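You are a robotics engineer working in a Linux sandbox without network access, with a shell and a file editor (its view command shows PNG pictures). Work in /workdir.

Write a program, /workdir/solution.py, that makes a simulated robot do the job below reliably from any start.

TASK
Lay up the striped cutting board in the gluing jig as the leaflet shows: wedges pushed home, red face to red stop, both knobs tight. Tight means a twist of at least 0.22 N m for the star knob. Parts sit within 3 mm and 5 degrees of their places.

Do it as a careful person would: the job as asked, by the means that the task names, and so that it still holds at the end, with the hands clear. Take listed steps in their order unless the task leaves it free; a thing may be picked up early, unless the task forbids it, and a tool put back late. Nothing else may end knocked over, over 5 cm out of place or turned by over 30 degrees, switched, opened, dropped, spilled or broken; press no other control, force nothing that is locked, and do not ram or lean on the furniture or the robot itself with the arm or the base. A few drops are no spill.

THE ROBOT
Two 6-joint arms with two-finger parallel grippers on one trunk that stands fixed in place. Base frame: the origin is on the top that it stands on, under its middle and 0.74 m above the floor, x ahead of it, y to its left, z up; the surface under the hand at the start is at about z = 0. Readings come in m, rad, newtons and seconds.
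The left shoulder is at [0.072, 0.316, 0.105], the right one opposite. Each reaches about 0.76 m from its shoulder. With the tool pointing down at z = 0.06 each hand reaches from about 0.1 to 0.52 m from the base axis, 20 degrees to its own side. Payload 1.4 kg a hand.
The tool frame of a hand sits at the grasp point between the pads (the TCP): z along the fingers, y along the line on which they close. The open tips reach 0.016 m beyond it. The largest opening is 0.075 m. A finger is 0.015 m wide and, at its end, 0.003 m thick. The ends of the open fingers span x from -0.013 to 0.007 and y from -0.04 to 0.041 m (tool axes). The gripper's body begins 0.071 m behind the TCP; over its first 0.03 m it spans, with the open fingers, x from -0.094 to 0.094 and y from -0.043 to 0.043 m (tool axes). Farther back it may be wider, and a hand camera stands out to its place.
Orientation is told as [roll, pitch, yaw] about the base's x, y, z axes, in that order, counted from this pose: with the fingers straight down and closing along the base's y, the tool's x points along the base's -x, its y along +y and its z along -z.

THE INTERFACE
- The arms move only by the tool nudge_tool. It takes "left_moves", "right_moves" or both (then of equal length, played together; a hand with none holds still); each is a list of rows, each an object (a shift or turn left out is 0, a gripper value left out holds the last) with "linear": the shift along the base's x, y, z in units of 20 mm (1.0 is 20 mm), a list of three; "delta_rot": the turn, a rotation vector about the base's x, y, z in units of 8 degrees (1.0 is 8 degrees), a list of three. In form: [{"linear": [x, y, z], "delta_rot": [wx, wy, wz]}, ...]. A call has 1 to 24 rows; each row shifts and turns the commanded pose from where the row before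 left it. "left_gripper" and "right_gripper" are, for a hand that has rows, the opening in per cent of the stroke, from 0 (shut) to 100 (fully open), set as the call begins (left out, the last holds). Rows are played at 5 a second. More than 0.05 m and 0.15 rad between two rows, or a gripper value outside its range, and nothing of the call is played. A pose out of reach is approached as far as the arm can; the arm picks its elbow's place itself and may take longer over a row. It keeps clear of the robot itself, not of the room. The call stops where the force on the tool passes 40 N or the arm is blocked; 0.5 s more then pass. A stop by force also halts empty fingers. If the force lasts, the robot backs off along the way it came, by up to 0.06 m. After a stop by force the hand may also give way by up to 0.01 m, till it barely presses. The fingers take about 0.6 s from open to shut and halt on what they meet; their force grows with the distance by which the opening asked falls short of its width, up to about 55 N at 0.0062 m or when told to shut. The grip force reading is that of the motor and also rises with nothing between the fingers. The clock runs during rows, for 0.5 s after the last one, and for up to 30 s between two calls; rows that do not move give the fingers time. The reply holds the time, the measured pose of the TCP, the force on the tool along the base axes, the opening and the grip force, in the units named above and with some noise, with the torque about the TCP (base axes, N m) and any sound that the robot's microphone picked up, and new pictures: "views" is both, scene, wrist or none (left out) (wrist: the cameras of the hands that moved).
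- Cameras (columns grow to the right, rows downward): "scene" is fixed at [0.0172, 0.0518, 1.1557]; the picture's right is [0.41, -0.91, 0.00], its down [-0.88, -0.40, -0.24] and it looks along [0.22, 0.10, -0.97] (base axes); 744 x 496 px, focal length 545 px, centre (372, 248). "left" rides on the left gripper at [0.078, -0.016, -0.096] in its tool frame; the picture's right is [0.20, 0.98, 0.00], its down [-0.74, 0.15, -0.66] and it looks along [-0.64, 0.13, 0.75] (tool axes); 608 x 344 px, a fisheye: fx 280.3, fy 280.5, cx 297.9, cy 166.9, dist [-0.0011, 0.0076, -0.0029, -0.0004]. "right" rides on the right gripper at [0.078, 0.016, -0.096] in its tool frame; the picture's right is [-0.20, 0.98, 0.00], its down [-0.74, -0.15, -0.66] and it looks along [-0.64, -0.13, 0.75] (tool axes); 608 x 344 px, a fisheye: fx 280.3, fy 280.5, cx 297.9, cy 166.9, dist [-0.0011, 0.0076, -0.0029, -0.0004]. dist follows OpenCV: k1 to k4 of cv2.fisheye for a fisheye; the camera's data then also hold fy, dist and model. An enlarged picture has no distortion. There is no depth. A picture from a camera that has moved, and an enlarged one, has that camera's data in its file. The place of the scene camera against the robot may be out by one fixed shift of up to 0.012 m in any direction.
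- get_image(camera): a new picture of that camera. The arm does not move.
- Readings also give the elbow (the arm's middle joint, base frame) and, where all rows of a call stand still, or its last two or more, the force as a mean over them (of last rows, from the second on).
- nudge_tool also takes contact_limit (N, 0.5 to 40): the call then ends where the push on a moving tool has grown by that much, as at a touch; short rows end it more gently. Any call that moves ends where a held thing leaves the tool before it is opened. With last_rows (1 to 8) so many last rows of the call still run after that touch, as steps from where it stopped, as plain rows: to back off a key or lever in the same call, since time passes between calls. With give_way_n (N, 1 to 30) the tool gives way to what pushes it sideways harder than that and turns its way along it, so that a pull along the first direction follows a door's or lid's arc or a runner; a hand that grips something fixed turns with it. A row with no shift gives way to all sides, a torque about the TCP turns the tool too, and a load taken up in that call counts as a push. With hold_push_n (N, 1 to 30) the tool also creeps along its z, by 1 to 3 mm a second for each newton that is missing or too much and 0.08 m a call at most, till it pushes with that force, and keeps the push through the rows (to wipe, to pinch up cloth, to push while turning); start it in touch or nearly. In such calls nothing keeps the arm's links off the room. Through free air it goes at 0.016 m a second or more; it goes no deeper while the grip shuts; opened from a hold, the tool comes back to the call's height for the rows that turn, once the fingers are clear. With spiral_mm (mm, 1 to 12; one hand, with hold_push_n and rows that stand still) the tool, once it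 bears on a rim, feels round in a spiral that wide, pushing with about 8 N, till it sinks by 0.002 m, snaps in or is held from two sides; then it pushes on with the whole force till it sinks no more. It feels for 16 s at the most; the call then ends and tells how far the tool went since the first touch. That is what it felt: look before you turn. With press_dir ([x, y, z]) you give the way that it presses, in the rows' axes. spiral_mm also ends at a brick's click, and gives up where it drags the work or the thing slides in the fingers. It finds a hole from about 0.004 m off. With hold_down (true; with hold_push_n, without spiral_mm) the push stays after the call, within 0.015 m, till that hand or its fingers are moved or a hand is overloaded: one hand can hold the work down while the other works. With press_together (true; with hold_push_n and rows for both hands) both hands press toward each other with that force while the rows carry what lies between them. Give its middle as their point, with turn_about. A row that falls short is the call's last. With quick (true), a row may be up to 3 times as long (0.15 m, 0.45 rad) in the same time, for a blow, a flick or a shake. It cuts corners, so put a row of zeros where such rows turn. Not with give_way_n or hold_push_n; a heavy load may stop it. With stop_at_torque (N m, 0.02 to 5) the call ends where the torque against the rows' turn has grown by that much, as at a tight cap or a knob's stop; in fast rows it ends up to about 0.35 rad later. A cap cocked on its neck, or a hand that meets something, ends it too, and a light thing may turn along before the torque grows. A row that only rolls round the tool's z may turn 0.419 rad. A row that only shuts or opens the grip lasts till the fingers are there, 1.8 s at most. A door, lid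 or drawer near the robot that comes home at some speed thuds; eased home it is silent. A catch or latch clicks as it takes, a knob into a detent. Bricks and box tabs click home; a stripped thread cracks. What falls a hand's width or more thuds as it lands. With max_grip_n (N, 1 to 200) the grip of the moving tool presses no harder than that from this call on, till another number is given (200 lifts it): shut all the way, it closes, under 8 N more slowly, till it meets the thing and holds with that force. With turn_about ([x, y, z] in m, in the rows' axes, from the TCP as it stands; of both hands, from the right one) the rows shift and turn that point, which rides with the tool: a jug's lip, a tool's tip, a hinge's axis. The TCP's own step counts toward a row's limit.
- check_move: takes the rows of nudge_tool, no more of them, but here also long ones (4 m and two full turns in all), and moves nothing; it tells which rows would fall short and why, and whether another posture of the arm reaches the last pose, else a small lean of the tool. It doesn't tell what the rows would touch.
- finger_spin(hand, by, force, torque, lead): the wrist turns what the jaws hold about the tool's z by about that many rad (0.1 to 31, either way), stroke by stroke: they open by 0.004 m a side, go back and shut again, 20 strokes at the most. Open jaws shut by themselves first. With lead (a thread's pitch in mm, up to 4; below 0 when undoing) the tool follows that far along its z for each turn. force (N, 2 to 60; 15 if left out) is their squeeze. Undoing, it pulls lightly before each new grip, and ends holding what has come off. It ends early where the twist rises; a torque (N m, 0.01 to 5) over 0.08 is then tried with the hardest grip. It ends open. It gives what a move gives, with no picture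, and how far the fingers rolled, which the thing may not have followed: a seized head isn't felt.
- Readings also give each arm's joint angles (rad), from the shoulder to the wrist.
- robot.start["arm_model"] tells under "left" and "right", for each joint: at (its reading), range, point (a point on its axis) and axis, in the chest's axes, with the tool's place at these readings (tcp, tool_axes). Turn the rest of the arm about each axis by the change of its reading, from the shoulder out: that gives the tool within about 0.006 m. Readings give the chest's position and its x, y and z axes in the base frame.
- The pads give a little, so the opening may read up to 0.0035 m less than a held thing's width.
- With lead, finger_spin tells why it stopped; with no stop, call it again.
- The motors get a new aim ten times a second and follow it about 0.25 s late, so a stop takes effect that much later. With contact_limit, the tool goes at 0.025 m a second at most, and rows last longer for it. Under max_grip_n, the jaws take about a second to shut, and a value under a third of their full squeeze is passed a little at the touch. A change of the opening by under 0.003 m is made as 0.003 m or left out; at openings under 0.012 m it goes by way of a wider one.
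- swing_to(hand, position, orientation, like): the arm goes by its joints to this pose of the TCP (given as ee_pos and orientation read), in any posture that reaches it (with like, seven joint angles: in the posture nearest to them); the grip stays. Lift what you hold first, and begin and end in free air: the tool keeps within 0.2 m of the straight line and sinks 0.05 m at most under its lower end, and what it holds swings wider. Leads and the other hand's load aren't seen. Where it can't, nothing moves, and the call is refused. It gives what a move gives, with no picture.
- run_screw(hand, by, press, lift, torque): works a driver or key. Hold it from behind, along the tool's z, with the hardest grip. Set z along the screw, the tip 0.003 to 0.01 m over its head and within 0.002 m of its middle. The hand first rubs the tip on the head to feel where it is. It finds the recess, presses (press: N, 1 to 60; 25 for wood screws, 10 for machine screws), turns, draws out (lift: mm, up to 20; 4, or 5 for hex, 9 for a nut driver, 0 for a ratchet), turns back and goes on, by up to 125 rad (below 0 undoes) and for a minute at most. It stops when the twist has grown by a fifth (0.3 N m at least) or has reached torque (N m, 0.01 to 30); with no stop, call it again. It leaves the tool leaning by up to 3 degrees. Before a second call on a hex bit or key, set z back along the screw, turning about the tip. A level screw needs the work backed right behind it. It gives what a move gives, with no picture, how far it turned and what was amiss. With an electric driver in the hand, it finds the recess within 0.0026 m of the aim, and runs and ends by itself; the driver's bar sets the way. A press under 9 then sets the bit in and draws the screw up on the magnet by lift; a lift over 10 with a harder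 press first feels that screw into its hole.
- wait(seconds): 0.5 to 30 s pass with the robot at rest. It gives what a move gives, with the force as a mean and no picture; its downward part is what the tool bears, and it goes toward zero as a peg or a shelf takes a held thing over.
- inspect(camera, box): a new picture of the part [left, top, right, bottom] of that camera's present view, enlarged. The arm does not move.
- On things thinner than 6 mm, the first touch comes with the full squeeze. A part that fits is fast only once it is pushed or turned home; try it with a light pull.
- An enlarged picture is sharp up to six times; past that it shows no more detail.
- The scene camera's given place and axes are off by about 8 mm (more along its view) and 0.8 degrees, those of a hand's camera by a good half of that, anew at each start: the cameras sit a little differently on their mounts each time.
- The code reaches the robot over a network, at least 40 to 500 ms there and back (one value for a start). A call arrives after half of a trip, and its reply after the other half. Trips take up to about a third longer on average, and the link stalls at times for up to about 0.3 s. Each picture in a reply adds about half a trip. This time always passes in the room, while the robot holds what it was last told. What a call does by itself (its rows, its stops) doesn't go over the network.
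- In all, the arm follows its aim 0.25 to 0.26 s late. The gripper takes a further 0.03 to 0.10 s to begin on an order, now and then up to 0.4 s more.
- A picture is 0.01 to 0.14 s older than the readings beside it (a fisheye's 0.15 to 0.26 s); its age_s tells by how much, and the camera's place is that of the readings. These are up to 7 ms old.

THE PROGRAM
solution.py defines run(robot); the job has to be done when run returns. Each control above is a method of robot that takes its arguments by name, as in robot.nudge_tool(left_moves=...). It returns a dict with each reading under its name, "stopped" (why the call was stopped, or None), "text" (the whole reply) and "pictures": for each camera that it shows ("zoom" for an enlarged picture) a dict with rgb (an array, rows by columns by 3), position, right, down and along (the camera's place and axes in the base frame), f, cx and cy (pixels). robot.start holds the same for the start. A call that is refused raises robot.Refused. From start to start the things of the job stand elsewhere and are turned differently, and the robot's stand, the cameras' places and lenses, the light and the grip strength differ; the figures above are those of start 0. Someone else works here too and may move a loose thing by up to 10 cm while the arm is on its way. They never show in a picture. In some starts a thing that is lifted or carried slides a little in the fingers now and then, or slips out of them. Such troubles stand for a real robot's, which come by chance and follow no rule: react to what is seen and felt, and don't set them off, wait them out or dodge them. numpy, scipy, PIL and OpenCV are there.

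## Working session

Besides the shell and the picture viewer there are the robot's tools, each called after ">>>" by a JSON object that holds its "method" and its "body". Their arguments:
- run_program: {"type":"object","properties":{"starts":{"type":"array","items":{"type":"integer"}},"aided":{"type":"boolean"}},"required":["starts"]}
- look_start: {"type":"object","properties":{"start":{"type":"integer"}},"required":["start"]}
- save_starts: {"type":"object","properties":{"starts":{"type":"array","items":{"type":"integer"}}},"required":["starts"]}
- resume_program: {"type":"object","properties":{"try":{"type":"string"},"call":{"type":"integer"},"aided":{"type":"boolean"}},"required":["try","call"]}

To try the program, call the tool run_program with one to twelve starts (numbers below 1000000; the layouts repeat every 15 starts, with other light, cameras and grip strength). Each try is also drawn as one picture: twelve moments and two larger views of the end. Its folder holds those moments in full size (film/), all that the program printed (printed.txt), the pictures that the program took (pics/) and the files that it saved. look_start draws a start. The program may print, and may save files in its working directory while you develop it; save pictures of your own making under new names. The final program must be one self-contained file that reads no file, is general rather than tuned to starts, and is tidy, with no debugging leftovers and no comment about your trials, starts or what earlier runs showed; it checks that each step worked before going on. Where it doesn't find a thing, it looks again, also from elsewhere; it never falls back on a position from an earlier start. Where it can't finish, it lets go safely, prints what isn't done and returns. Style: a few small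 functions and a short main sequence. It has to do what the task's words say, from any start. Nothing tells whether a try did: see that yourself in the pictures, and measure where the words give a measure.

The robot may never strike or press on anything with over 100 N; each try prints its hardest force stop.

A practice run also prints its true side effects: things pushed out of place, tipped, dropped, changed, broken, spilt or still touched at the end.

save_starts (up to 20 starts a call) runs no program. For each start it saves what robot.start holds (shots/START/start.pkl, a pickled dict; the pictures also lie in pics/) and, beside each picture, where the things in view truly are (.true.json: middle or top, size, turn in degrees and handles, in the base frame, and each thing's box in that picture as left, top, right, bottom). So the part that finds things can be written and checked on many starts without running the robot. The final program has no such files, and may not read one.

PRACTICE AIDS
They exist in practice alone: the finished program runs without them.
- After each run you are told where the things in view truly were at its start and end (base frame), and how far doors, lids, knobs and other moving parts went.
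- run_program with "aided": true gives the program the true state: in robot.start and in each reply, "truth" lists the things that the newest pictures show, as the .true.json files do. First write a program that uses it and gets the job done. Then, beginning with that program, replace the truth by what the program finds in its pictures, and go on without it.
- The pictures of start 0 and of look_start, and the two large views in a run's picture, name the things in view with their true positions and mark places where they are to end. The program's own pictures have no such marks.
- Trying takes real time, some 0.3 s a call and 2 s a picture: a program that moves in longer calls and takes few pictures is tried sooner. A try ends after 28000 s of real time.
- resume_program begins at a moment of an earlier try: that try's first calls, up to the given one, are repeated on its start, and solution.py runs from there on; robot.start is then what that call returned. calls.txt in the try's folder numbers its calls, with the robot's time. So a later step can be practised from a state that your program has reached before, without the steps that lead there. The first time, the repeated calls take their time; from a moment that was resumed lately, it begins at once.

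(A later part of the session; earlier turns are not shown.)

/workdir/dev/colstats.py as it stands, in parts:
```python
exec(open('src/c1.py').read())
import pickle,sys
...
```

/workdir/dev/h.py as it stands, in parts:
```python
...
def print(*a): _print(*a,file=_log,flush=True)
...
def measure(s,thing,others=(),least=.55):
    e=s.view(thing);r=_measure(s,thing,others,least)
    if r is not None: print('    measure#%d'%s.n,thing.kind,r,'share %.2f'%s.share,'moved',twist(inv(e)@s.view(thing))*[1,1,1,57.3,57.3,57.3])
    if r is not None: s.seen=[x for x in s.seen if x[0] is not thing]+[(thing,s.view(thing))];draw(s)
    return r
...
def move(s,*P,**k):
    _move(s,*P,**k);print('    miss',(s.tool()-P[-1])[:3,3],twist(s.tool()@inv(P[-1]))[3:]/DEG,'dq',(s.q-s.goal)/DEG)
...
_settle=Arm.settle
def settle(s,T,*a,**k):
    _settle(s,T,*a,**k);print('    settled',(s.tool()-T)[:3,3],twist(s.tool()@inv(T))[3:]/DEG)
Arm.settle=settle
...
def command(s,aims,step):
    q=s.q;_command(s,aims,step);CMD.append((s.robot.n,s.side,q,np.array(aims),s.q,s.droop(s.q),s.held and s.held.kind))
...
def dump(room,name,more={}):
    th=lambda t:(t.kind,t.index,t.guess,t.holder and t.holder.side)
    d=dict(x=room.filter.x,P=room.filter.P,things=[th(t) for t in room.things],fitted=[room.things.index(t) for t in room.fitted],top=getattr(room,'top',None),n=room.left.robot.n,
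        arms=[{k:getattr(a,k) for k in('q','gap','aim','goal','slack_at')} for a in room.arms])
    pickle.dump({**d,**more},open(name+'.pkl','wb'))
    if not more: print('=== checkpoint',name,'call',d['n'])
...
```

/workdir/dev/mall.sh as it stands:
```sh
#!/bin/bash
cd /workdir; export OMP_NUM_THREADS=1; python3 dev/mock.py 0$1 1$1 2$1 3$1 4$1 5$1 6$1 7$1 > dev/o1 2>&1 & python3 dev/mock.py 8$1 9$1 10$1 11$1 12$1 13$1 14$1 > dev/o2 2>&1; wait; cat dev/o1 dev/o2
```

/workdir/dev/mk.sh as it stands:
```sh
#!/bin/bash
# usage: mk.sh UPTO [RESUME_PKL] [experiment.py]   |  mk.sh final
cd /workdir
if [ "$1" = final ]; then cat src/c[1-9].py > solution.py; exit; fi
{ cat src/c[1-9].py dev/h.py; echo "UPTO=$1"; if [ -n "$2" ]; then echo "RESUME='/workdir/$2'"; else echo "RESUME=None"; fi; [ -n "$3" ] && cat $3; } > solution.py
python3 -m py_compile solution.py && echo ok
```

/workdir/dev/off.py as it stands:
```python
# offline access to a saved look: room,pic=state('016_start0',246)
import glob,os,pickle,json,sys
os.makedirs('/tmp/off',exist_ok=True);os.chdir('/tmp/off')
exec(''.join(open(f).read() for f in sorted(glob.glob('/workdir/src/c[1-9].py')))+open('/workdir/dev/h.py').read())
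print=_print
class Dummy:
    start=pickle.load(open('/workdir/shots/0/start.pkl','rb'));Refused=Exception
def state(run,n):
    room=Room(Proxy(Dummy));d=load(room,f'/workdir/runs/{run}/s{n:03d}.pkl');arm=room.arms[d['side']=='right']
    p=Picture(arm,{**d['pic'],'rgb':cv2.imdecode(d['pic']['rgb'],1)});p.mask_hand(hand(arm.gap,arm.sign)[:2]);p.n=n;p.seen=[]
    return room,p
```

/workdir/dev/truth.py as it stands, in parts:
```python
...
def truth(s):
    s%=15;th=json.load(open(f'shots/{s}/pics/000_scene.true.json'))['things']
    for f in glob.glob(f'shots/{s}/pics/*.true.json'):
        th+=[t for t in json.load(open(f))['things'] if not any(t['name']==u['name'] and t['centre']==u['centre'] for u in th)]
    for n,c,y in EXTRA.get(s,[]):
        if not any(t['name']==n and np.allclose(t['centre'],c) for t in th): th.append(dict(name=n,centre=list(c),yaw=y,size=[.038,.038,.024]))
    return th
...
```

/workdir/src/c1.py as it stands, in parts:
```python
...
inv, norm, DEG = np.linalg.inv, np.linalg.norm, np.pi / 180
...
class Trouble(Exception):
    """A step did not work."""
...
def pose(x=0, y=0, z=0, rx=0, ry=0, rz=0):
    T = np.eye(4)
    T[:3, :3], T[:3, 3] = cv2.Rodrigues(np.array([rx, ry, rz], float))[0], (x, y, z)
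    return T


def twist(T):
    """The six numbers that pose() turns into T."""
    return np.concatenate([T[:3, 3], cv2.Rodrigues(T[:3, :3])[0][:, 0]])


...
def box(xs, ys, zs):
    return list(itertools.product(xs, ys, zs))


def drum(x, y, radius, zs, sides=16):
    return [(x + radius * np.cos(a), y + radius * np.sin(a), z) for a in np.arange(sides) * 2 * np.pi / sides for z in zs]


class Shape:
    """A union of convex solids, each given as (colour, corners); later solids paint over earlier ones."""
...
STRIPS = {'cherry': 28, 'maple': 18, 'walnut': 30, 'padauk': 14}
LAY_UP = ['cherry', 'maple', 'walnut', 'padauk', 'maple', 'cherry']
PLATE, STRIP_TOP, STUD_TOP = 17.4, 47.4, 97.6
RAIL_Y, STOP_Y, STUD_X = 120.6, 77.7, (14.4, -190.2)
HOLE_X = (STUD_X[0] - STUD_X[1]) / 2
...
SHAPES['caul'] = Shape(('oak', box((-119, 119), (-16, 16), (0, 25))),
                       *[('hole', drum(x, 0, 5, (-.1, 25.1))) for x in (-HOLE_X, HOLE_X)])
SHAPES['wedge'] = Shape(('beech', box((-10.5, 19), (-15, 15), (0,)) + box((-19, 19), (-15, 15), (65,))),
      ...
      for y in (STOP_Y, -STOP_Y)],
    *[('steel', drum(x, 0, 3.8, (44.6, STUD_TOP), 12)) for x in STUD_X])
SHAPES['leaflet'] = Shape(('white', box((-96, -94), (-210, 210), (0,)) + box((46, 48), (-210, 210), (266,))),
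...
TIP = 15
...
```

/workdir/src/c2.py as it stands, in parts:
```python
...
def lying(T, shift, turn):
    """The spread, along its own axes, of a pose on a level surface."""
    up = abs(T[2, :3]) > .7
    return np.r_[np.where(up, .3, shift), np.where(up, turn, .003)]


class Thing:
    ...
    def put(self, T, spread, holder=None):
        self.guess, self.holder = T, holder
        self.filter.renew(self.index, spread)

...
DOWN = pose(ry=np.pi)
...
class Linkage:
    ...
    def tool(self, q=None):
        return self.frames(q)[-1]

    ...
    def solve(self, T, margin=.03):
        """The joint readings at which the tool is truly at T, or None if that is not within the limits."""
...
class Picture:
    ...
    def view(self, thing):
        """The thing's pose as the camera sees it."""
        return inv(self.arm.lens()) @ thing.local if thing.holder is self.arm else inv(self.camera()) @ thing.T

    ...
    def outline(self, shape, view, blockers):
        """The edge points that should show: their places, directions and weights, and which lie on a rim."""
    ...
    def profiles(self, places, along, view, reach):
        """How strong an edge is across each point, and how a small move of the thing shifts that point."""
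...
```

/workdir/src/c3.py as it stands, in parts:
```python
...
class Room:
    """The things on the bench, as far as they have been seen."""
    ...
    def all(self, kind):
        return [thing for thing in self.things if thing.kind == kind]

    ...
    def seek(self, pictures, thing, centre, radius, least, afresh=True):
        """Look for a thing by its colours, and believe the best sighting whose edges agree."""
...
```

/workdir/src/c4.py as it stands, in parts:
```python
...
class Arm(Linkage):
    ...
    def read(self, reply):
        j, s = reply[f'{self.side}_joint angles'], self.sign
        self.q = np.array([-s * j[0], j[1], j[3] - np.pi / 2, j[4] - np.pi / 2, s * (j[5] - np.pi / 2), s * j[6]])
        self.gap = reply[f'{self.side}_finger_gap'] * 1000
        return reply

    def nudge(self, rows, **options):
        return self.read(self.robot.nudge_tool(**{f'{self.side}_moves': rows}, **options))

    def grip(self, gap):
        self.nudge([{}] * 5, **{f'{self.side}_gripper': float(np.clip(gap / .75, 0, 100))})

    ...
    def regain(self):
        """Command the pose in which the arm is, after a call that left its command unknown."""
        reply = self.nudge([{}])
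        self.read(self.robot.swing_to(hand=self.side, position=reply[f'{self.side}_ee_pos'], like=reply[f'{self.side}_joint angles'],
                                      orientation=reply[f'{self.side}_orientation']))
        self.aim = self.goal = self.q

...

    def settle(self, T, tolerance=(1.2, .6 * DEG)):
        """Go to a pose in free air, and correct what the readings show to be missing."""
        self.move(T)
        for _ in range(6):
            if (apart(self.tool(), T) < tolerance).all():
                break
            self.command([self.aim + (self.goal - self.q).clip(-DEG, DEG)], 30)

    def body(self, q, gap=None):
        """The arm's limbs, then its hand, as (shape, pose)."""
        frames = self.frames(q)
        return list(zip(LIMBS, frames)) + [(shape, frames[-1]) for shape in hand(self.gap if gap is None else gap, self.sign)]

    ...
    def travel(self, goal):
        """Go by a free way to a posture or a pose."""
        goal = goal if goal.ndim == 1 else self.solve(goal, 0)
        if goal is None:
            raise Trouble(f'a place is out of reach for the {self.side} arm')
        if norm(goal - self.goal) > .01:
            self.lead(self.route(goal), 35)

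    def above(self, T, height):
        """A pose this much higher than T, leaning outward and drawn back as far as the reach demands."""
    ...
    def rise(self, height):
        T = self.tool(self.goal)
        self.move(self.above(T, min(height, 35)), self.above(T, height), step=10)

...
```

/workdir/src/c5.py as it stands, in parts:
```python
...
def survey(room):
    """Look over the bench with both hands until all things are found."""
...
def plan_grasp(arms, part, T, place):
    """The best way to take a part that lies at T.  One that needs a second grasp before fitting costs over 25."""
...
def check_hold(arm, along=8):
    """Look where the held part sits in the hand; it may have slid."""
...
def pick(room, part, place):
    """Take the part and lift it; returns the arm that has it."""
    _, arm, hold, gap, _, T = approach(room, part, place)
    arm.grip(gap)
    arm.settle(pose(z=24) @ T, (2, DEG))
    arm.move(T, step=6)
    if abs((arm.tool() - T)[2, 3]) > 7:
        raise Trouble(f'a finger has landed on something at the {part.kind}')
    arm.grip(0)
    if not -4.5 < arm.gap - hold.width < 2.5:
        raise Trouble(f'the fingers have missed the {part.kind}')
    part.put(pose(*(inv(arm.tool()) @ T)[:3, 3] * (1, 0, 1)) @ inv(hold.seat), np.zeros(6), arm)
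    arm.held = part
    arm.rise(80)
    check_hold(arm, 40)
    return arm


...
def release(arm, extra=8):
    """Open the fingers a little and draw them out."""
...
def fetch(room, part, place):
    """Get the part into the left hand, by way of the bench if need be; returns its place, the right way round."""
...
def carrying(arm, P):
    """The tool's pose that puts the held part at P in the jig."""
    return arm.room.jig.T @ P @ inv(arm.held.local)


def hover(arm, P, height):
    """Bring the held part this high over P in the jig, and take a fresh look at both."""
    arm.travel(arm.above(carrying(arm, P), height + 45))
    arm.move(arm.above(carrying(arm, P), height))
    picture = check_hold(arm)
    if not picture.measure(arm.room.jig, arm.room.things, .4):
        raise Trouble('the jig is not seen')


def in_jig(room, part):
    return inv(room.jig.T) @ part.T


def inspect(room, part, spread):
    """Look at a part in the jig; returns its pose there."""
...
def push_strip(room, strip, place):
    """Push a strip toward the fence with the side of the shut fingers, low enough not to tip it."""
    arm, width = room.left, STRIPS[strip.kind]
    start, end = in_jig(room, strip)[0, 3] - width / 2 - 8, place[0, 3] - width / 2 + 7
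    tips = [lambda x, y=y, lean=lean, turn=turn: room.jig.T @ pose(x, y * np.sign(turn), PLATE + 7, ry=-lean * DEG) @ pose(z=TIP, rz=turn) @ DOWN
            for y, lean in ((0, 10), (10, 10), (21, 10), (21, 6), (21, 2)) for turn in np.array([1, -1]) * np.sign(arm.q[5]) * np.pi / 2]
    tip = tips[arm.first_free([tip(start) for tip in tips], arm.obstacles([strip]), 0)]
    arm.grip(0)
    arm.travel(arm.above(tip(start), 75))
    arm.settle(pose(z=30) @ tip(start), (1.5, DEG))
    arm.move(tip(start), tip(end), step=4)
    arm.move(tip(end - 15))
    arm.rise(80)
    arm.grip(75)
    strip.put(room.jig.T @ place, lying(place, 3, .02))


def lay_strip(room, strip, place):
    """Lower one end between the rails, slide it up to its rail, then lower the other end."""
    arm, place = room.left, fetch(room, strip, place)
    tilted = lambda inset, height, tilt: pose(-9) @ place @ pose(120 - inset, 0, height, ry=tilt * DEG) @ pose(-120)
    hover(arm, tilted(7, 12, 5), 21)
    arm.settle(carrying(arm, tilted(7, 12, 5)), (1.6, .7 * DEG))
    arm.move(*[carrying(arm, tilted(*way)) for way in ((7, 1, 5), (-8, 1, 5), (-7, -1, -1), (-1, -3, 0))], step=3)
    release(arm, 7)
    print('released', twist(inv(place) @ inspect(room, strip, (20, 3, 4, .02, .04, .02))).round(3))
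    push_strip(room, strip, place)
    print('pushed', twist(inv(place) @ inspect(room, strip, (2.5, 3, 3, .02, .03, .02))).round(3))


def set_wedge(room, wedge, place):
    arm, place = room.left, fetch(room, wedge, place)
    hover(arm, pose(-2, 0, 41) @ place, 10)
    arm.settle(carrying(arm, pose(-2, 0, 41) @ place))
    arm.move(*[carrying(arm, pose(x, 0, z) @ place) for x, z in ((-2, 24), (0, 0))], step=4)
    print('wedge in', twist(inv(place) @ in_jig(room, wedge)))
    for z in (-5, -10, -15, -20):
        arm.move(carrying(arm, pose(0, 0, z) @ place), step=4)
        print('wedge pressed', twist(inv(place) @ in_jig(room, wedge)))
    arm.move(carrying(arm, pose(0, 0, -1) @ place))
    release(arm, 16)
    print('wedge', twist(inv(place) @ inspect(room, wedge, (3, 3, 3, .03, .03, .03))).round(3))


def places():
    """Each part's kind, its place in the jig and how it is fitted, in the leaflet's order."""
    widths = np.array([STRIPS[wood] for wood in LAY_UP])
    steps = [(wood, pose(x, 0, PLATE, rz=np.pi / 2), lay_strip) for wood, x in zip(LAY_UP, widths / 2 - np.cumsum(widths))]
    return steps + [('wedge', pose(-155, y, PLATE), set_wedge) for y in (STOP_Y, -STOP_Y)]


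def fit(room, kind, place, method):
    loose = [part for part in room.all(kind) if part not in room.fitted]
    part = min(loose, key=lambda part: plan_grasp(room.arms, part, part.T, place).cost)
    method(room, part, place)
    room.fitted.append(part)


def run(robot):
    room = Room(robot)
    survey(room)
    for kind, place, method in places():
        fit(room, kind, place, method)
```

View /workdir/dev/m1.png

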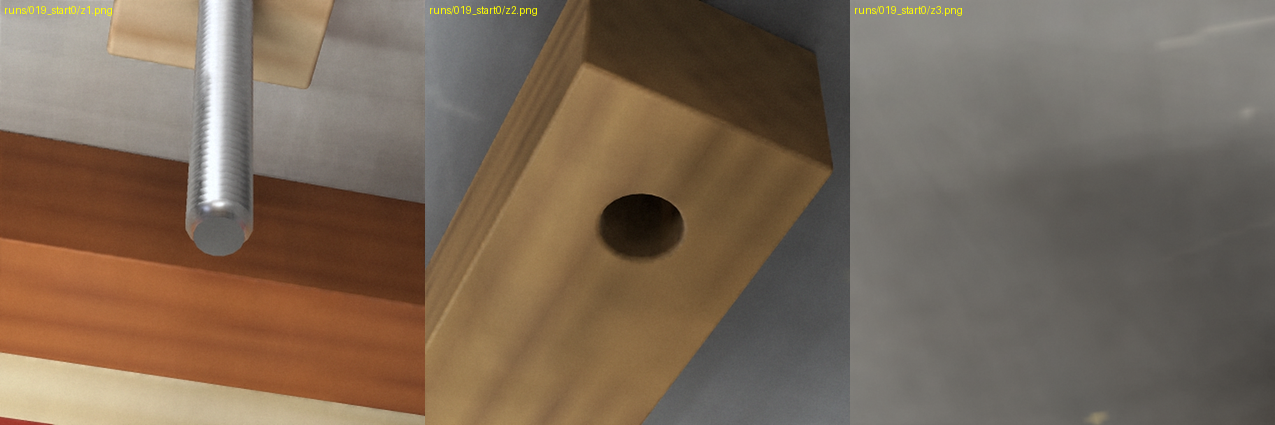

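```bash
cd /workdir && python3 - <<'E'
s=open('src/c4.py').read()
old=s[s.index('    def settle(self'):s.index('    def body(self')]
new='''    def settle(self, T, shifts, turns=(1, 1, 1), at=np.eye(4)):
        """Go to a pose in free air, and correct it until the frame at, which rides with the tool, misses its place
        by no more than these shifts (mm) and turns (degrees)."""
        tolerance = np.r_[shifts, np.multiply(turns, DEG)]
        self.move(T)
        for attempt in range(12):
            miss = twist(inv(self.tool() @ at) @ T @ at)
            better = self.solve(self.tool() @ at @ pose(*miss * (abs(miss) > tolerance / 2)) @ inv(at), -.1)
            if better is None or (abs(miss) < tolerance * max(1, attempt / 5)).all():
                break
            self.command([self.aim + (better - self.q).clip(-DEG, DEG)], 30)

'''
s=s.replace(old,new)
open('src/c4.py','w').write(s)

s=open('src/c1.py').read()
s=s.replace("drum(x, 0, 5, (-.1, 25.1))","drum(x, 0, 5.2, (-.1, 25.1))").replace("drum(x, 0, 3.8, (44.6, STUD_TOP), 12)","drum(x, 0, 3.9, (44.6, STUD_TOP - 1), 12) + drum(x, 0, 3, (STUD_TOP,), 12)")
open('src/c1.py','w').write(s)

s=open('src/c5.py').read()
s=s.replace("arm.settle(pose(z=24) @ T, (2, DEG))","arm.settle(pose(z=24) @ T, (2.5, 1.5, 2), at=pose(z=TIP))")
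s=s.replace("arm.settle(pose(z=30) @ tip(start), (1.5, DEG))","arm.settle(pose(z=30) @ tip(start), (2, 2, 1.5), at=pose(z=TIP))")
s=s.replace("arm.settle(carrying(arm, tilted(7, 12, 5)), (1.6, .7 * DEG))","bring(arm, tilted(7, 12, 5), (2, 2, 2), (1, 1, .7))")
s=s.replace('''def in_jig(room''','''def bring(arm, P, shifts, turns=(1, 1, 1), point=0):
    """Settle the held part at P in the jig, with these tolerances for a point along its length."""
    arm.settle(carrying(arm, P), shifts, turns, arm.held.local @ pose(point))


def in_jig(room''')
s=s[:s.index('def set_wedge')]+'''def set_wedge(room, wedge, place):
    """Lower a wedge between the strips and its stop, and push it home."""
    arm, place = room.left, fetch(room, wedge, place)
    hover(arm, pose(-2, 0, 41) @ place, 10)
    bring(arm, pose(-2, 0, 41) @ place, (1, 1, 3))
    arm.move(*[carrying(arm, pose(x, 0, z) @ place) for x, z in ((-2, 26), (-.5, 19))], step=4)
    print('wedge in', twist(inv(place) @ in_jig(room, wedge)))
    look_at_work(arm)
    bring(arm, pose(-.5, 0, 19) @ place, (3, .5, 4), (.7, 2, 2))
    arm.move(carrying(arm, place), step=4)
    for _ in range(3):
        before = arm.tool()
        arm.nudge([{}] * 15, hold_push_n=30)
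        print('wedge pressed', twist(inv(place) @ in_jig(room, wedge)))
        if (before - arm.tool())[2, 3] < 1:
            break
    arm.regain()
    release(arm, 16)
    print('wedge', twist(inv(place) @ inspect(room, wedge, (3, 3, 3, .03, .03, .03))).round(3))


def lay_caul(room, caul, place):
    """Put the near hole over its stud, then swing the far hole over the other stud while lowering the caul."""
    arm, place = room.left, fetch(room, caul, place)
    over = lambda depth, tilt, swing=0: (place @ pose(-HOLE_X, 0, STUD_TOP - STRIP_TOP - depth, rz=swing * DEG)
                                         @ pose(ry=-tilt * DEG) @ pose(HOLE_X))
    hover(arm, over(-6, 1.5), 6)
    bring(arm, over(-5, 1.5), (.7, .7, 2), (1, .7, .4), -HOLE_X)
    for way in ((3, 1.5), (6, 1.5, 1.5), (9, 1.5, -1.5), (12, 1, 1), (15, 0, 0), (30, 0), (53, 0)):
        arm.move(carrying(arm, over(*way)), step=3)
    release(arm, 16)
    print('caul', twist(inv(place) @ inspect(room, caul, (3, 3, 3, .03, .03, .03))).round(3))


def run_on_knob(room, knob, place):
    arm, place = room.left, fetch(room, knob, place)
    top = pose(z=STUD_TOP - place[2, 3]) @ place
    hover(arm, pose(z=5) @ top, 6)
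    bring(arm, pose(z=4) @ top, (.6, .6, 2), (1, 1, 5))
    arm.move(carrying(arm, pose(z=-8) @ top), step=3)


def places():
    """Each part's kind, its place in the jig and how it is fitted, in the leaflet's order."""
    widths = np.array([STRIPS[wood] for wood in LAY_UP])
    return ([(wood, pose(x, 0, PLATE, rz=np.pi / 2), lay_strip) for wood, x in zip(LAY_UP, widths / 2 - np.cumsum(widths))]
            + [('wedge', pose(-155, y, PLATE), set_wedge) for y in (STOP_Y, -STOP_Y)]
            + [('caul', pose(np.mean(STUD_X), 0, STRIP_TOP), lay_caul)]
            + [('knob', pose(x, 0, CAUL_TOP), run_on_knob) for x in STUD_X[::-1]])


def recover(room):
    """Bring the hands into a known state after a step has failed."""
    for arm in room.arms:
        if arm.held and arm.gap < 8:
            T = arm.held.T
            arm.held.put(pose(*T[:2, 3], rz=np.arctan2(T[1, 0], T[0, 0])), lying(pose(), 30, .5))
            arm.held = None
        if not arm.held and arm.gap < 70:
            arm.grip(arm.gap + 10)
            arm.rise(60)


def fit(room, kind, place, method):
    for _ in range(4):
        loose = [part for part in room.all(kind) if part not in room.fitted]
        part = min(loose, key=lambda part: plan_grasp(room.arms, part, part.T, place).cost)
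        try:
            method(room, part, place)
            return room.fitted.append(part)
        except Trouble as trouble:
            print(f'Trying again: {trouble}')
            recover(room)
    raise Trouble(f'the {kind} does not get into its place')


def run(robot):
    room = Room(robot)
    survey(room)
    for kind, place, method in places():
        fit(room, kind, place, method)
'''
s=s.replace('''    arm.move(arm.above(carrying(arm, P), height))
    picture = check_hold(arm)
    if not picture.measure(arm.room.jig, arm.room.things, .4):
        raise Trouble('the jig is not seen')
''','''    arm.move(arm.above(carrying(arm, P), height))
    look_at_work(arm)
''')
s=s.replace('''def hover(arm''','''def look_at_work(arm):
    """Measure the held part and the jig in one picture."""
    if not check_hold(arm).measure(arm.room.jig, arm.room.things, .4):
        raise Trouble('the jig is not seen')


def hover(arm''')
open('src/c5.py','w').write(s)
s=open('src/c1.py').read()
s=s.replace("PLATE, STRIP_TOP, STUD_TOP = 17.4, 47.4, 97.6","PLATE, STRIP_TOP, CAUL_TOP, STUD_TOP = 17.4, 47.4, 72.4, 97.6")
open('src/c1.py','w').write(s)
s=open('dev/h.py').read()
s=s.replace("""    _settle(s,T,*a,**k);print('    settled',(s.tool()-T)[:3,3],twist(s.tool()@inv(T))[3:]/DEG)""","""    n=s.robot.n;_settle(s,T,*a,**k);at=k.get('at',a[2] if len(a)>2 else pose());print('    settled',s.robot.n-n,twist(inv(T@at)@s.tool()@at)*[1,1,1,57.3,57.3,57.3])""")
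open('dev/h.py','w').write(s)
E
cat > dev/mockx.py <<'E'
E
cat > dev/x1.py <<'E'
def experiment(room):
    w=room.fitted[-1];place=places()[6][1];arm=room.left
    T=w.T@pose(z=60)@DOWN;arm.travel(arm.above(T,40));arm.grip(50);arm.settle(pose(z=24)@T,(2,1,2));arm.move(T);arm.grip(0);arm.nudge([{}]*24,hold_push_n=30);arm.regain();arm.grip(50);arm.rise(60);arm.grip(75)
    for kind,place,method in places()[7:9]:
        print('=== fit',kind);fit(room,kind,place,method);dump(room,'c%d'%len(room.fitted))
E
dev/mk.sh 8 runs/017_start0/c7.pkl dev/x1.py; dev/mall.sh | sed 's/^\([0-9]*\) .* we[LR][^ ]* ca/\1 ca/'
```

```text
ok
0 caL0 knL20(0,0,-32) knR27(0,0,0) knL1
1 caL5(-58,-9,10) knL0 knR26(0,0,0) FAIL the knob does not get into its place @[]
2 caR27(0,0,0) caL1 knL0 knL8(0,0,-21)
3 caL18(-58,-9,21) knR27(0,0,0) knL1 knR27(0,0,0) knL1
4 caL0 knL0 knL1
5 caR26(0,0,0) caL1 knL1 knL31(-7,-45,0) FAIL the knob does not get into its place @[]
6 caL0 knL1 knL8(0,0,-21)
7 caL1 knL0 knR26(0,0,0) FAIL the knob does not get into its place @[]
8 caL0 knL20(0,0,32) knR30(-5,-32,0) knL1
9 caL18(-58,-9,21) knL0 knL8(0,0,21)
10 caL2 knL0 knL20(0,0,32) FAIL the knob does not get into its place @[]
11 caL3 knL0 knR28(1,9,0) knL1
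12 caL0 knL0 knL0 FAIL the knob does not get into its place @[]
13 caL0 knL0 knL20(0,0,32) FAIL the knob does not get into its place @[]
14 caL5(-58,-9,-10) knL0 knL4
```

>>> {"method": "resume_program", "body": {"try": "017_start0", "call": 331}}

```text
start 0: the program ran to its end; ended at 970 s after 109 calls; force stops 0; side effects: none; picture: runs/020_start0/film.png
truly, at the start (base frame, m): cherry strip middle [0.308, 0.511, 0.015], turned -74.0 degrees; maple strip middle [0.231, -0.075, 0.015], turned 96.0 degrees; walnut strip middle [0.142, 0.052, 0.015], turned -89.0 degrees; padauk strip middle [0.232, 0.544, 0.015], turned -91.0 degrees; maple strip middle [0.521, 0.519, 0.015], turned 179.0 degrees; cherry strip middle [0.188, 0.405, 0.015], turned 88.0 degrees; wedge middle [0.453, -0.183, 0.033], turned -151.0 degrees; wedge middle [0.409, -0.042, 0.033], turned 90.0 degrees; oak caul middle [0.334, -0.06, 0.013], turned 0.0 degrees; star knob middle [0.387, -0.244, 0.012], turned 105.0 degrees; star knob middle [0.495, -0.294, 0.012], turned -11.0 degrees; lid middle [0.637, -0.26, 0.088], turned -90.0 degrees; hand cleaner tub middle [0.637, -0.26, 0.045], turned -90.0 degrees
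truly, at the end (base frame, m): cherry strip middle [0.421, 0.229, 0.033], turned 90.0 degrees; maple strip middle [0.398, 0.231, 0.033], turned 90.0 degrees; walnut strip middle [0.375, 0.229, 0.033], turned -90.0 degrees; padauk strip middle [0.353, 0.23, 0.033], turned 90.0 degrees; maple strip middle [0.337, 0.231, 0.033], turned 90.0 degrees; cherry strip middle [0.314, 0.229, 0.033], turned -90.0 degrees; wedge middle [0.281, 0.305, 0.053], turned -90.0 degrees; wedge middle [0.281, 0.151, 0.051], turned -90.0 degrees; oak caul middle [0.348, 0.23, 0.061], turned 89.0 degrees; star knob middle [0.387, -0.244, 0.012], turned 105.0 degrees; star knob middle [0.495, -0.294, 0.012], turned -11.0 degrees; narrow rail middle [0.172, -0.691, 0.01], turned -89.0 degrees; leaflet middle [0.594, 0.2, 0.133], turned -95.0 degrees; wide rail middle [0.172, -0.774, 0.01], turned -91.0 degrees; narrow rail middle [0.172, -0.862, 0.01], turned -88.0 degrees
fitted 9 calls 440 cpu 8
```

```bash
cd /workdir && cat > dev/lg.sh <<'E'
#!/bin/bash
# lg.sh run from-pattern to-pattern [all]
sed -n "/$2/,/$3/p" /workdir/runs/$1/log.txt | sed "s/left_moves/L/;s/right_moves/R/;s/nudge //;s/_gripper//;s/  */ /g;s/np.int64//;s/array//" | cut -c1-${W:-125} | if [ -z "$4" ]; then grep -v "^ #.*gap [0-9.]* *$" | grep -v "^> \(release\|push\|check_hold\|pick\|insp\|hover\|free\|appr\)\|^< \(release\|push\|pick\|insp\|hover\|free\|put\)\|TEXT \[\]\|^ miss\|^ thing"; else cat; fi
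E
dev/lg.sh 020_start0 "=== fit wedge" "checkpoint c9" | grep -v "measure#[0-9]* \(maple\|cherry\|walnut\|padauk\|knob\|tub\)"; dev/lg.sh 020_start0 "=== fit caul" "checkpoint c9" all | sed -n '/< hover/,/release/p'
```

```text
=== fit wedge
 measure#347 jig True share 0.77 moved [-2.52 -1.24 -3.4 -0.2 0.58 -0.09]
 measure#347 caul True share 0.77 moved [-0.64 0.21 -0.98 0.01 0.11 -0.04]
 seek #347 wedge 0.70 [405.7 -46.5] -173
 measure#347 wedge True share 0.92 moved [ 2.28 -0.13 0.11 0.03 0.03 -7.55]
 measure#349 jig True share 0.79 moved [ 0.43 -1.38 0.1 -0.1 -0.07 -0.05]
 measure#349 caul True share 0.85 moved [-0.12 0.28 -0.23 0.03 0.01 0.01]
 seek #349 tub 0.24 [ 642.19 -286.2 ] -47
 measure#349 wedge True share 0.87 moved [-0.45 0.37 0.24 -0. -0.01 -0.49]
< approach cpu 1.4 ('cost 27.6', 'right', ([ 1.74, -0. , 59.85, 15.69, -0. , 179.33]), (58))
 settled 2 [-0.41 0.4 -0.45 -0.48 -0.16 0.18]
 measure#356 wedge True share 0.94 moved [-2.26 0.57 0.59 0.01 3.06 -0.07]
< check_hold cpu 0.1 [ 1.35 -0.55 60.48 -10.9 -0.01 -179.62]
> put_down right wedge 
 measure#358 wedge True share 0.84 moved [-0.2 0.29 -0.85 -0.28 -1.75 -0.09]
< check_hold cpu 0.1 [ 3.42 -1.14 61.25 -13.64 0.43 -179.33]
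 measure#358 caul True share 1.00 moved [-3.34 -0.39 1.3 0.11 0.37 0.34]
 measure#367 caul True share 1.00 moved [ 1.36 -1.05 -0.19 -0.06 -0.11 -0.13]
 seek #367 wedge 0.81 [240.5 -43.88] -90
 measure#367 wedge True share 0.93 moved [-0.91 -0.77 0.37 -0.1 -0.05 -1.48]
 measure#369 caul True share 0.95 moved [-0.02 1.43 0.41 0.07 -0.15 0.22]
 measure#369 wedge True share 0.92 moved [-0.29 0.01 0.52 -0.06 -0.16 -0.29]
< approach cpu 0.9 ('cost 0.2', 'left', ([ 0., 0., 60., 0., 0., 0.]), (58))
 settled 2 [ 0.73 -0.25 1.84 0.34 0.4 -0.01]
 measure#376 wedge True share 0.96 moved [-0.29 0.25 0.38 -0.35 -0.58 0.02]
< check_hold cpu 0.1 [ 1.09 -0.6 56.74 0.35 0.58 -0.02]
 measure#379 wedge True share 0.97 moved [ 1.07 0.11 -1.82 -0.19 -0.92 0.02]
< check_hold cpu 0.1 [ 0.96 -0.91 58.55 0.54 1.5 -0.04]
 measure#379 jig True share 0.89 moved [ 0.4 -0.12 0.95 -0.09 -0.13 0.09]
 settled 4 [-0.33 0.29 -1.96 -0.05 0.3 0.2 ]
wedge in [-1.33 -0.34 14.08 -0. 0.01 0. ]
 measure#385 wedge False share 0.69 moved [-0. 0. 0. 0. 0. 0.]
 measure#385 wedge True share 0.75 moved [ 3.66 0.17 7.11 0.3 -6.56 0.05]
< check_hold cpu 0.1 [ 3.2 -0.8 51.42 0.24 8.06 -0.12]
 measure#385 jig True share 0.89 moved [ 0.1 0.71 -0.58 0.01 0.01 0.07]
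 settled 6 [-0.16 -0.45 -0.15 -0.44 -0.21 0.25]
wedge pressed [-3.53 -2.54 5.28 -0.02 -0.01 0. ]
wedge pressed [-3.29 -2.65 3.92 -0.02 -0.02 0. ]
wedge pressed [-3.29 -2.65 3.92 -0.02 -0.02 0. ]
 measure#403 jig True share 0.88 moved [ 0.27 -2.01 0.59 -0.04 -0.07 -0.33]
 measure#403 wedge True share 0.95 moved [ 1.12 0.04 -3.86 -0.37 0.66 -1.22]
wedge [-0.7 -3.18 4.23 -0.03 -0.01 -0.02]
=== checkpoint c8 call 403
=== fit caul
 measure#406 jig True share 0.71 moved [-1.06 -0.16 -1.24 0.05 0.2 0.01]
 seek #406 caul 0.75 [329.53 -69.49] -89
 measure#406 caul True share 0.98 moved [-3.47 -0.86 -0.06 0. 0.01 -0.19]
 measure#408 jig True share 0.88 moved [ 0.62 -0.09 0.63 -0.15 -0.15 0.07]
 measure#408 caul True share 0.92 moved [-1.33 -0.04 -0.05 0.02 0.02 -0.07]
< approach cpu 1.1 ('cost 0.3', 'left', ([-57., 0., 25., 0., 0., 0.]), (60))
 settled 6 [ 1.21 -0.7 0.49 0.14 0.53 0.11]
 measure#419 caul False share 0.77 moved [0. 0. 0. 0. 0. 0.]
 measure#419 caul True share 0.65 moved [-2.15 0.07 -2.94 -0.09 2.67 0.04]
< check_hold cpu 0.2 [-57.11 -0.07 23.49 0.09 -2.67 -0.04]
 measure#422 caul False share 0.68 moved [0. 0. 0. 0. 0. 0.]
 measure#422 caul True share 0.86 moved [-0.08 0.49 2.4 -0.06 -0.93 0.36]
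< check_hold cpu 0.2 [-56.68 -0.23 22.01 0.14 -1.74 -0.4 ]
 measure#422 jig True share 0.92 moved [ 1.06 0.7 1.76 -0.05 -0.24 0.11]
 settled 5 [ 0.06 -0.32 -0.67 -0.23 0.17 -0.32]
 measure#440 jig True share 0.88 moved [-1.4 -2.7 -1.04 -0.22 0.26 -0.25]
 measure#440 caul True share 0.95 moved [ 1.24 0.33 0.65 -0.59 -0.16 -0.15]
caul [-0.95 -0.26 -1.1 -0.01 0.01 -0.01]
=== checkpoint c9 call 440
< hover cpu 0.4 
 #423 939.9 {'L': 3} [0.2904, 0.2282, 0.1272] F [-0.6, -0.7, 0.1] gap 0.0316 
 miss [-1.79 1.92 -2.22] [ 0.68 0.07 -0.17] dq [-0.14 -0.24 0.74 -0.25 0.64 -0.06]
 #424 941.2 {'L': 3} [0.2906, 0.2276, 0.1261] F [-3.7, 0.4, 0.1] gap 0.0316 
 #425 942.5 {'L': 3} [0.2898, 0.2259, 0.1262] F [-2.9, -0.8, -2.6] gap 0.0316 
 #426 943.7 {'L': 3} [0.2917, 0.2259, 0.1275] F [-4.6, -0.2, -3.5] gap 0.0316 
 #427 945.0 {'L': 3} [0.2924, 0.2258, 0.1282] F [-3.3, 0.9, -3.7] gap 0.0316 
 settled 5 [ 0.06 -0.32 -0.67 -0.23 0.17 -0.32]
 #428 946.7 {'L': 5} [0.2908, 0.2262, 0.119] F [1.0, -1.3, -0.3] gap 0.0316 
 miss [-1.52 0.27 -2.15] [-0.18 0.56 -0.1 ] dq [ 0.16 0.14 0.44 -0.09 -0.34 -0.24]
 #429 948.3 {'L': 5} [0.2919, 0.2265, 0.1153] F [0.9, -0.9, 0.5] gap 0.0316 
 miss [-0.05 -1.26 -2.46] [-0.31 0.11 -0.34] dq [-0.1 0.12 0.46 -0.58 -0.35 -0.22]
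 #430 950.6 {'L': 8} [0.2907, 0.225, 0.113] F [0.8, 1.0, 2.2] gap 0.0316 
 miss [-1.84 0.24 -2.52] [-0.18 0.45 0.66] dq [ 0.21 -0.03 0.66 -0.24 -0.27 0.46]
 #431 952.7 {'L': 7} [0.2914, 0.226, 0.109] F [-0.5, -0.8, 0.4] gap 0.0316 
 miss [-1.81 -0.84 -2.78] [-0.13 0.38 -0.18] dq [-0.17 0.04 0.65 -0.36 -0.23 -0. ]
 #432 954.4 {'L': 5} [0.2918, 0.2259, 0.1047] F [-0.7, 0.3, 0.0] gap 0.0316 
 miss [-0.97 -0.24 -3.1 ] [ 0.12 0.09 -0.43] dq [-0.23 0.01 0.71 -0.61 0.09 -0.2 ]
 #433 956.6 {'L': 8} [0.2914, 0.2261, 0.0891] F [-0.5, -0.9, 0.9] gap 0.0316 
 miss [-1.52 0.13 -3.22] [ 0.16 0.2 -0.54] dq [-0.21 0.03 0.74 -0.54 0.09 -0.34]
 #434 959.3 {'L': 10} [0.2915, 0.2256, 0.0709] F [0.5, -0.6, 6.9] gap 0.0316 
 miss [-2.03 -0.13 1.47] [ 0.22 0.42 -0.54] dq [-0.29 -0.03 -0.25 0.74 0.09 -0.26]
> release left 
```

```bash
cd /workdir && python3 - <<'E'
import cv2,numpy as np
ims=[cv2.resize(cv2.imread(f'runs/020_start0/o{n}.png')[0:300,170:470],None,fx=1.4,fy=1.4,interpolation=cv2.INTER_CUBIC) for n in (376,379,385,403,419,422)]
cv2.imwrite('dev/m1.png',np.vstack([np.hstack(ims[:3]),np.hstack(ims[3:])]))
E
```

```text
(no output)
```

View /workdir/dev/m1.png

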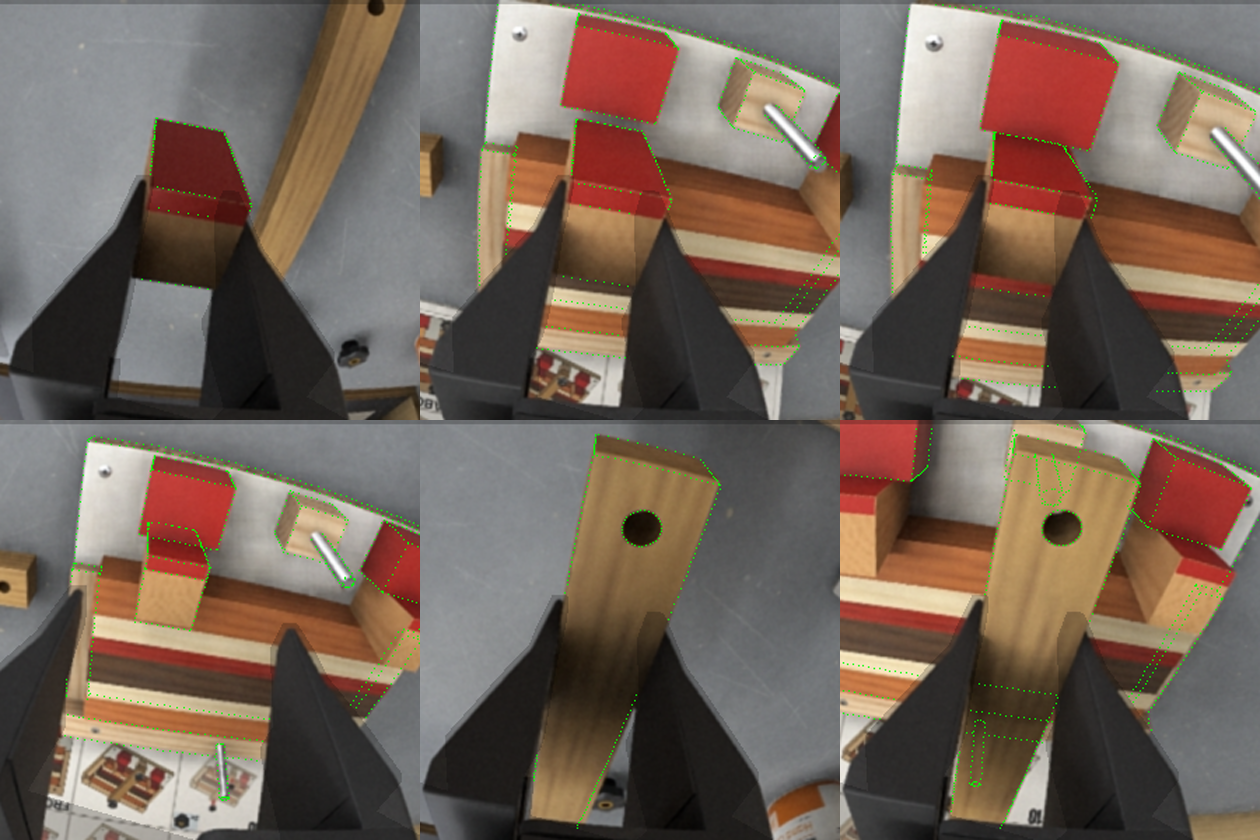

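```bash
cd /workdir && cat > dev/t4.py <<'E'
exec(open('dev/off.py').read())
from scipy.optimize import least_squares
def mk(p): return Shape(('oak', box((-p[0], p[0]), (-p[1], p[1]), (25-p[2], 25))),*[('hole', drum(x, 0, p[4], (24, 25.1))) for x in (-p[3], p[3])])
for n in (419,422):
    room,pic=state('020_start0',n);a=room.left;t=a.held
    for sp in ((8,.7,2,.01,.03,.007),(8,.7,7,.01,.15,.007),(8,1.5,7,.03,.15,.02)):
      for rep in range(2):
        room,pic=state('020_start0',n);a=room.left;t=a.held
        t.put(t.local,sp,a);pic.measure(t,least=.1);print(twist(inv(t.local)@DOWN)*[1,1,1,57.3,57.3,57.3])
    v=pic.view(t);pl,al,w,rim=pic.outline(t.shape,v,[]);ch,_=pic.profiles(pl,al,v,3);off=np.arange(-3,3.1,.5)[ch.argmax(1)]
    key=[tuple(np.round(np.where(abs(d)>.99,0,p))) if abs(abs(p[0])-102)>6 or abs(p[1])>6 else 'hole' for p,d in zip(pl,al)]
    for k in dict.fromkeys(key):
        m=np.array([x==k for x in key]);print(np.array(k),m.sum(),off[m][::max(1,m.sum()//16)],ch.max(1)[m].mean().round(2))
E
OMP_NUM_THREADS=1 python3 dev/t4.py
```

```text
    measure#419 caul True share 0.76 moved [-2.11 -0.22 -1.6   0.11  2.19 -0.1 ]
[-56.9    0.17  22.63  -0.11  -2.19   0.1 ]
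    measure#419 caul True share 0.72 moved [-2.11 -0.21 -1.77  0.07  2.24 -0.1 ]
[-56.93   0.14  22.75  -0.07  -2.24   0.09]
    measure#419 caul True share 0.68 moved [-2.17 -0.   -2.61 -0.01  2.58  0.01]
[-57.04   0.01  23.25   0.01  -2.58  -0.01]
    measure#419 caul True share 0.68 moved [-2.17  0.04 -2.7  -0.02  2.61  0.03]
[-57.05  -0.02  23.31   0.02  -2.61  -0.03]
    measure#419 caul True share 0.60 moved [-2.16  1.08 -2.33  0.46  2.46  0.49]
[-57.    -0.4   23.09  -0.46  -2.46  -0.49]
    measure#419 caul True share 0.65 moved [-2.15  1.16 -2.12  0.57  2.39  0.53]
[-56.97  -0.41  22.96  -0.56  -2.39  -0.52]
[-119.    0.    0.] 11 [0.  0.  0.  0.5 0.  0.  0.  0.  0.  0.  0. ] 0.17
[-119.  -16.    0.] 15 [-0.5 -0.5 -0.5  0.   0.5  0.5  0.   0.   0.   0.   0.   0.   0.   0.   0. ] 0.21
[  0. -16.  25.] 50 [-0.5  0.  -1.  -0.5 -1.5 -3.  -2.5 -2.  -1.  -1.  -1.  -1.  -1.  -1.  -1.  -0.5 -0.5] 0.17
[-119.   16.    0.] 13 [-0.5  0.5  0.  -1.  -2.  -3.  -3.   0.5  0.5  0.   0.  -1.  -1.5] 0.12
[-119.    0.   25.] 22 [3.  2.5 3.  3.  2.5 3.  3.  2.5 2.5 3.  2.5 2.5 2.5 2.5 3.  3.  2.5 3.  3.  2.5 2.5 2.5] 0.2
[ 0. 16. 25.] 66 [ 1.5  1.5  1.5  1.   1.   0.5 -0.5 -2.5 -0.5 -1.  -1.  -1.  -1.5 -1.  -1.5 -1.5  3. ] 0.25
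hole 32 [ 0.  -0.5  0.   0.   0.5 -0.5  0.   0.  -0.5  0.   0.  -0.5  0.   0.  -0.5  0.5] 0.55
    measure#422 caul True share 0.67 moved [ 0.01  0.44  0.32 -0.26 -0.19  0.28]
[-57.03  -0.33  23.36   0.34  -2.47  -0.32]
    measure#422 caul True share 0.66 moved [ 0.02  0.43  0.33 -0.26 -0.21  0.28]
[-57.04  -0.33  23.37   0.34  -2.46  -0.31]
    measure#422 caul True share 0.87 moved [-0.08  0.5   2.48 -0.04 -0.96  0.37]
[-56.67  -0.22  21.96   0.12  -1.71  -0.4 ]
    measure#422 caul True share 0.87 moved [-0.1   0.48  2.51 -0.04 -0.97  0.36]
[-56.65  -0.21  21.94   0.12  -1.7   -0.39]
    measure#422 caul True share 0.88 moved [-0.06  0.95  1.79  0.06 -0.72  0.57]
[-56.78  -0.43  22.41   0.02  -1.95  -0.6 ]
    measure#422 caul True share 0.90 moved [-0.06  0.94  1.87  0.1  -0.74  0.55]
[-56.77  -0.42  22.35  -0.03  -1.93  -0.59]
[-119.    0.    0.] 11 [0.  0.  0.  0.  0.  0.  0.  0.  0.  0.5 0. ] 0.28
[-119.  -16.    0.] 15 [-0.5 -0.5 -0.5 -0.5  0.   0.   0.   0.   0.   0.   0.5  0.5  0.5  1.  -2.5] 0.24
[  0. -16.  25.] 52 [ 0.  -0.5 -0.5 -0.5 -1.  -3.  -3.  -1.   1.   0.5  0.5  0.5 -1.   1.  -0.5 -0.5 -1.  -0.5] 0.24
[-119.   16.    0.] 13 [ 0.   0.5  0.  -0.5  1.   0.5  0.5  0.5  0.5  0.  -0.5 -0.5 -0.5] 0.22
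[-119.    0.   25.] 22 [2.5 2.5 3.  2.5 2.5 2.5 3.  2.5 2.5 3.  3.  3.  2.5 2.5 3.  3.  3.  3.  3.  3.  3.  3. ] 0.17
[ 0. 16. 25.] 66 [ 1.   1.   1.   1.   0.5  1.   1.  -2.   0.   0.   0.  -0.5 -0.5 -0.5 -0.5 -0.5  3. ] 0.39
hole 32 [ 0.  -0.5  0.5  0.   0.5 -0.5  0.   0.  -2.   1.5  0.   0.   0.5 -0.5  0.   0.5] 0.53
```

```bash
cd /workdir && cat > dev/t4.py <<'E'
exec(open('dev/off.py').read())
from scipy.optimize import minimize
def chamfered(L,W,H,c): return box((-L+c,L-c),(-W+c,W-c),(0,H))+box((-L,L),(-W+c,W-c),(c,H-c))+box((-L+c,L-c),(-W,W),(c,H-c))
def mk(p): return Shape(('oak', box((-p[0], p[0]), (-p[1], p[1]), (12.5-p[2]/2, 12.5+p[2]/2))),*[('hole', drum(x, 0, p[4], (20, 12.6+p[2]/2))) for x in (-p[3], p[3])])
data=[]
for n in (406,408,419,422,440):
    room,pic=state('020_start0',n);t=room.all('caul')[0]
    if n==406: room.seek([pic],t,t.middle,130,.3)
    else: t.put(t.local,(8,2,4,.02,.05,.02),t.holder);pic.measure(t,room.things,least=.1)
    data.append((pic,pic.view(t),[(o.shape,pic.view(o),-.5) for o in room.things if o is not t]))
sp=np.diag(np.square([2,2,2,.02,.03,.02]))
def ev(p):
    sh=mk(p);out=[]
    for pic,v,b in data:
        v2,rows,share=pic.fit(sh,v,sp,b);pl,al,w,rim=pic.outline(sh,v2,b);ch,_=pic.profiles(pl,al,v2,3);out.append((ch[:,6]/(ch.max(1)+.02)*w*w).sum()/(w*w).sum())
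    return np.array(out)
p=np.array([119,16,25,102.3,5.2]);print(ev(p))
for it in range(2):
  for i,st in ((0,.5),(1,.25),(2,.6),(4,.15)):
    c=[p+np.eye(5)[i]*st*k for k in range(-3,4)];sc=[ev(x).mean() for x in c];p=c[int(np.argmax(sc))];print(p,np.array(sc)*100)
print(ev(p))
E
OMP_NUM_THREADS=1 python3 dev/t4.py | tail -11
```

```text
    measure#440 caul True share 0.95 moved [ 0.2  -1.67 -0.22 -0.57 -0.02 -0.41]
[0.82 0.79 0.78 0.78 0.68]
[120.5  16.   25.  102.3   5.2] [69.96 68.85 75.07 77.01 79.81 84.06 84.97]
[120.5   16.25  25.   102.3    5.2 ] [75.69 78.48 82.12 84.95 85.38 84.36 82.62]
[120.5   16.25  26.2  102.3    5.2 ] [84.38 84.88 84.96 85.37 85.34 85.41 85.23]
[120.5   16.25  26.2  102.3    5.2 ] [77.52 80.75 83.96 85.39 83.68 79.23 72.21]
[120.5   16.25  26.2  102.3    5.2 ] [76.95 80.05 83.42 85.39 83.25 78.3  71.38]
[120.5   16.25  26.2  102.3    5.2 ] [77.58 81.1  84.59 85.37 84.59 83.32 81.29]
[120.5   16.25  26.2  102.3    5.2 ] [84.97 85.33 85.37 85.39 85.26 84.99 84.64]
[120.5   16.25  26.2  102.3    5.2 ] [77.52 80.76 84.02 85.35 83.61 79.19 72.19]
[0.88 0.88 0.88 0.87 0.76]
```

```bash
cd /workdir && python3 - <<'E'
import sys;sys.path.insert(0,'dev');import truth as T,collections
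c=collections.Counter((t['name'],tuple(t['size'])) for s in range(15) for t in T.truth(s))
for k,v in sorted(c.items()): print(k,v)
E
python3 - <<'E'
s=open('/workdir/dev/t4.py').read()
s=s[:s.index('p=np.array([119')]+'''
for L in (119,120,121,122):
  print(L,[(e,ev(np.array([L,16.2,25.5,L-e,5.2])).round(2)) for e in (18,)])
'''
open('/workdir/dev/t4.py','w').write(s)
E
OMP_NUM_THREADS=1 python3 dev/t4.py | tail -4
```

```text
('cherry strip', (0.24, 0.028, 0.03)) 30
('hand cleaner tub', (0.11, 0.11, 0.089)) 15
('leaflet', (0.42, 0.193, 0.265)) 14
('lid', (0.118, 0.118, 0.01)) 15
('maple strip', (0.24, 0.018, 0.03)) 30
('narrow rail', (0.045, 0.02, 0.13)) 3
('oak caul', (0.032, 0.238, 0.025)) 15
('padauk strip', (0.24, 0.014, 0.03)) 15
('star knob', (0.038, 0.038, 0.024)) 30
('walnut strip', (0.24, 0.03, 0.03)) 15
('wedge', (0.03, 0.038, 0.065)) 30
119 [(18, array([0.86, 0.87, 0.89, 0.86, 0.74]))]
120 [(18, array([0.86, 0.88, 0.88, 0.86, 0.75]))]
121 [(18, array([0.88, 0.89, 0.88, 0.86, 0.76]))]
122 [(18, array([0.88, 0.89, 0.88, 0.86, 0.74]))]
```

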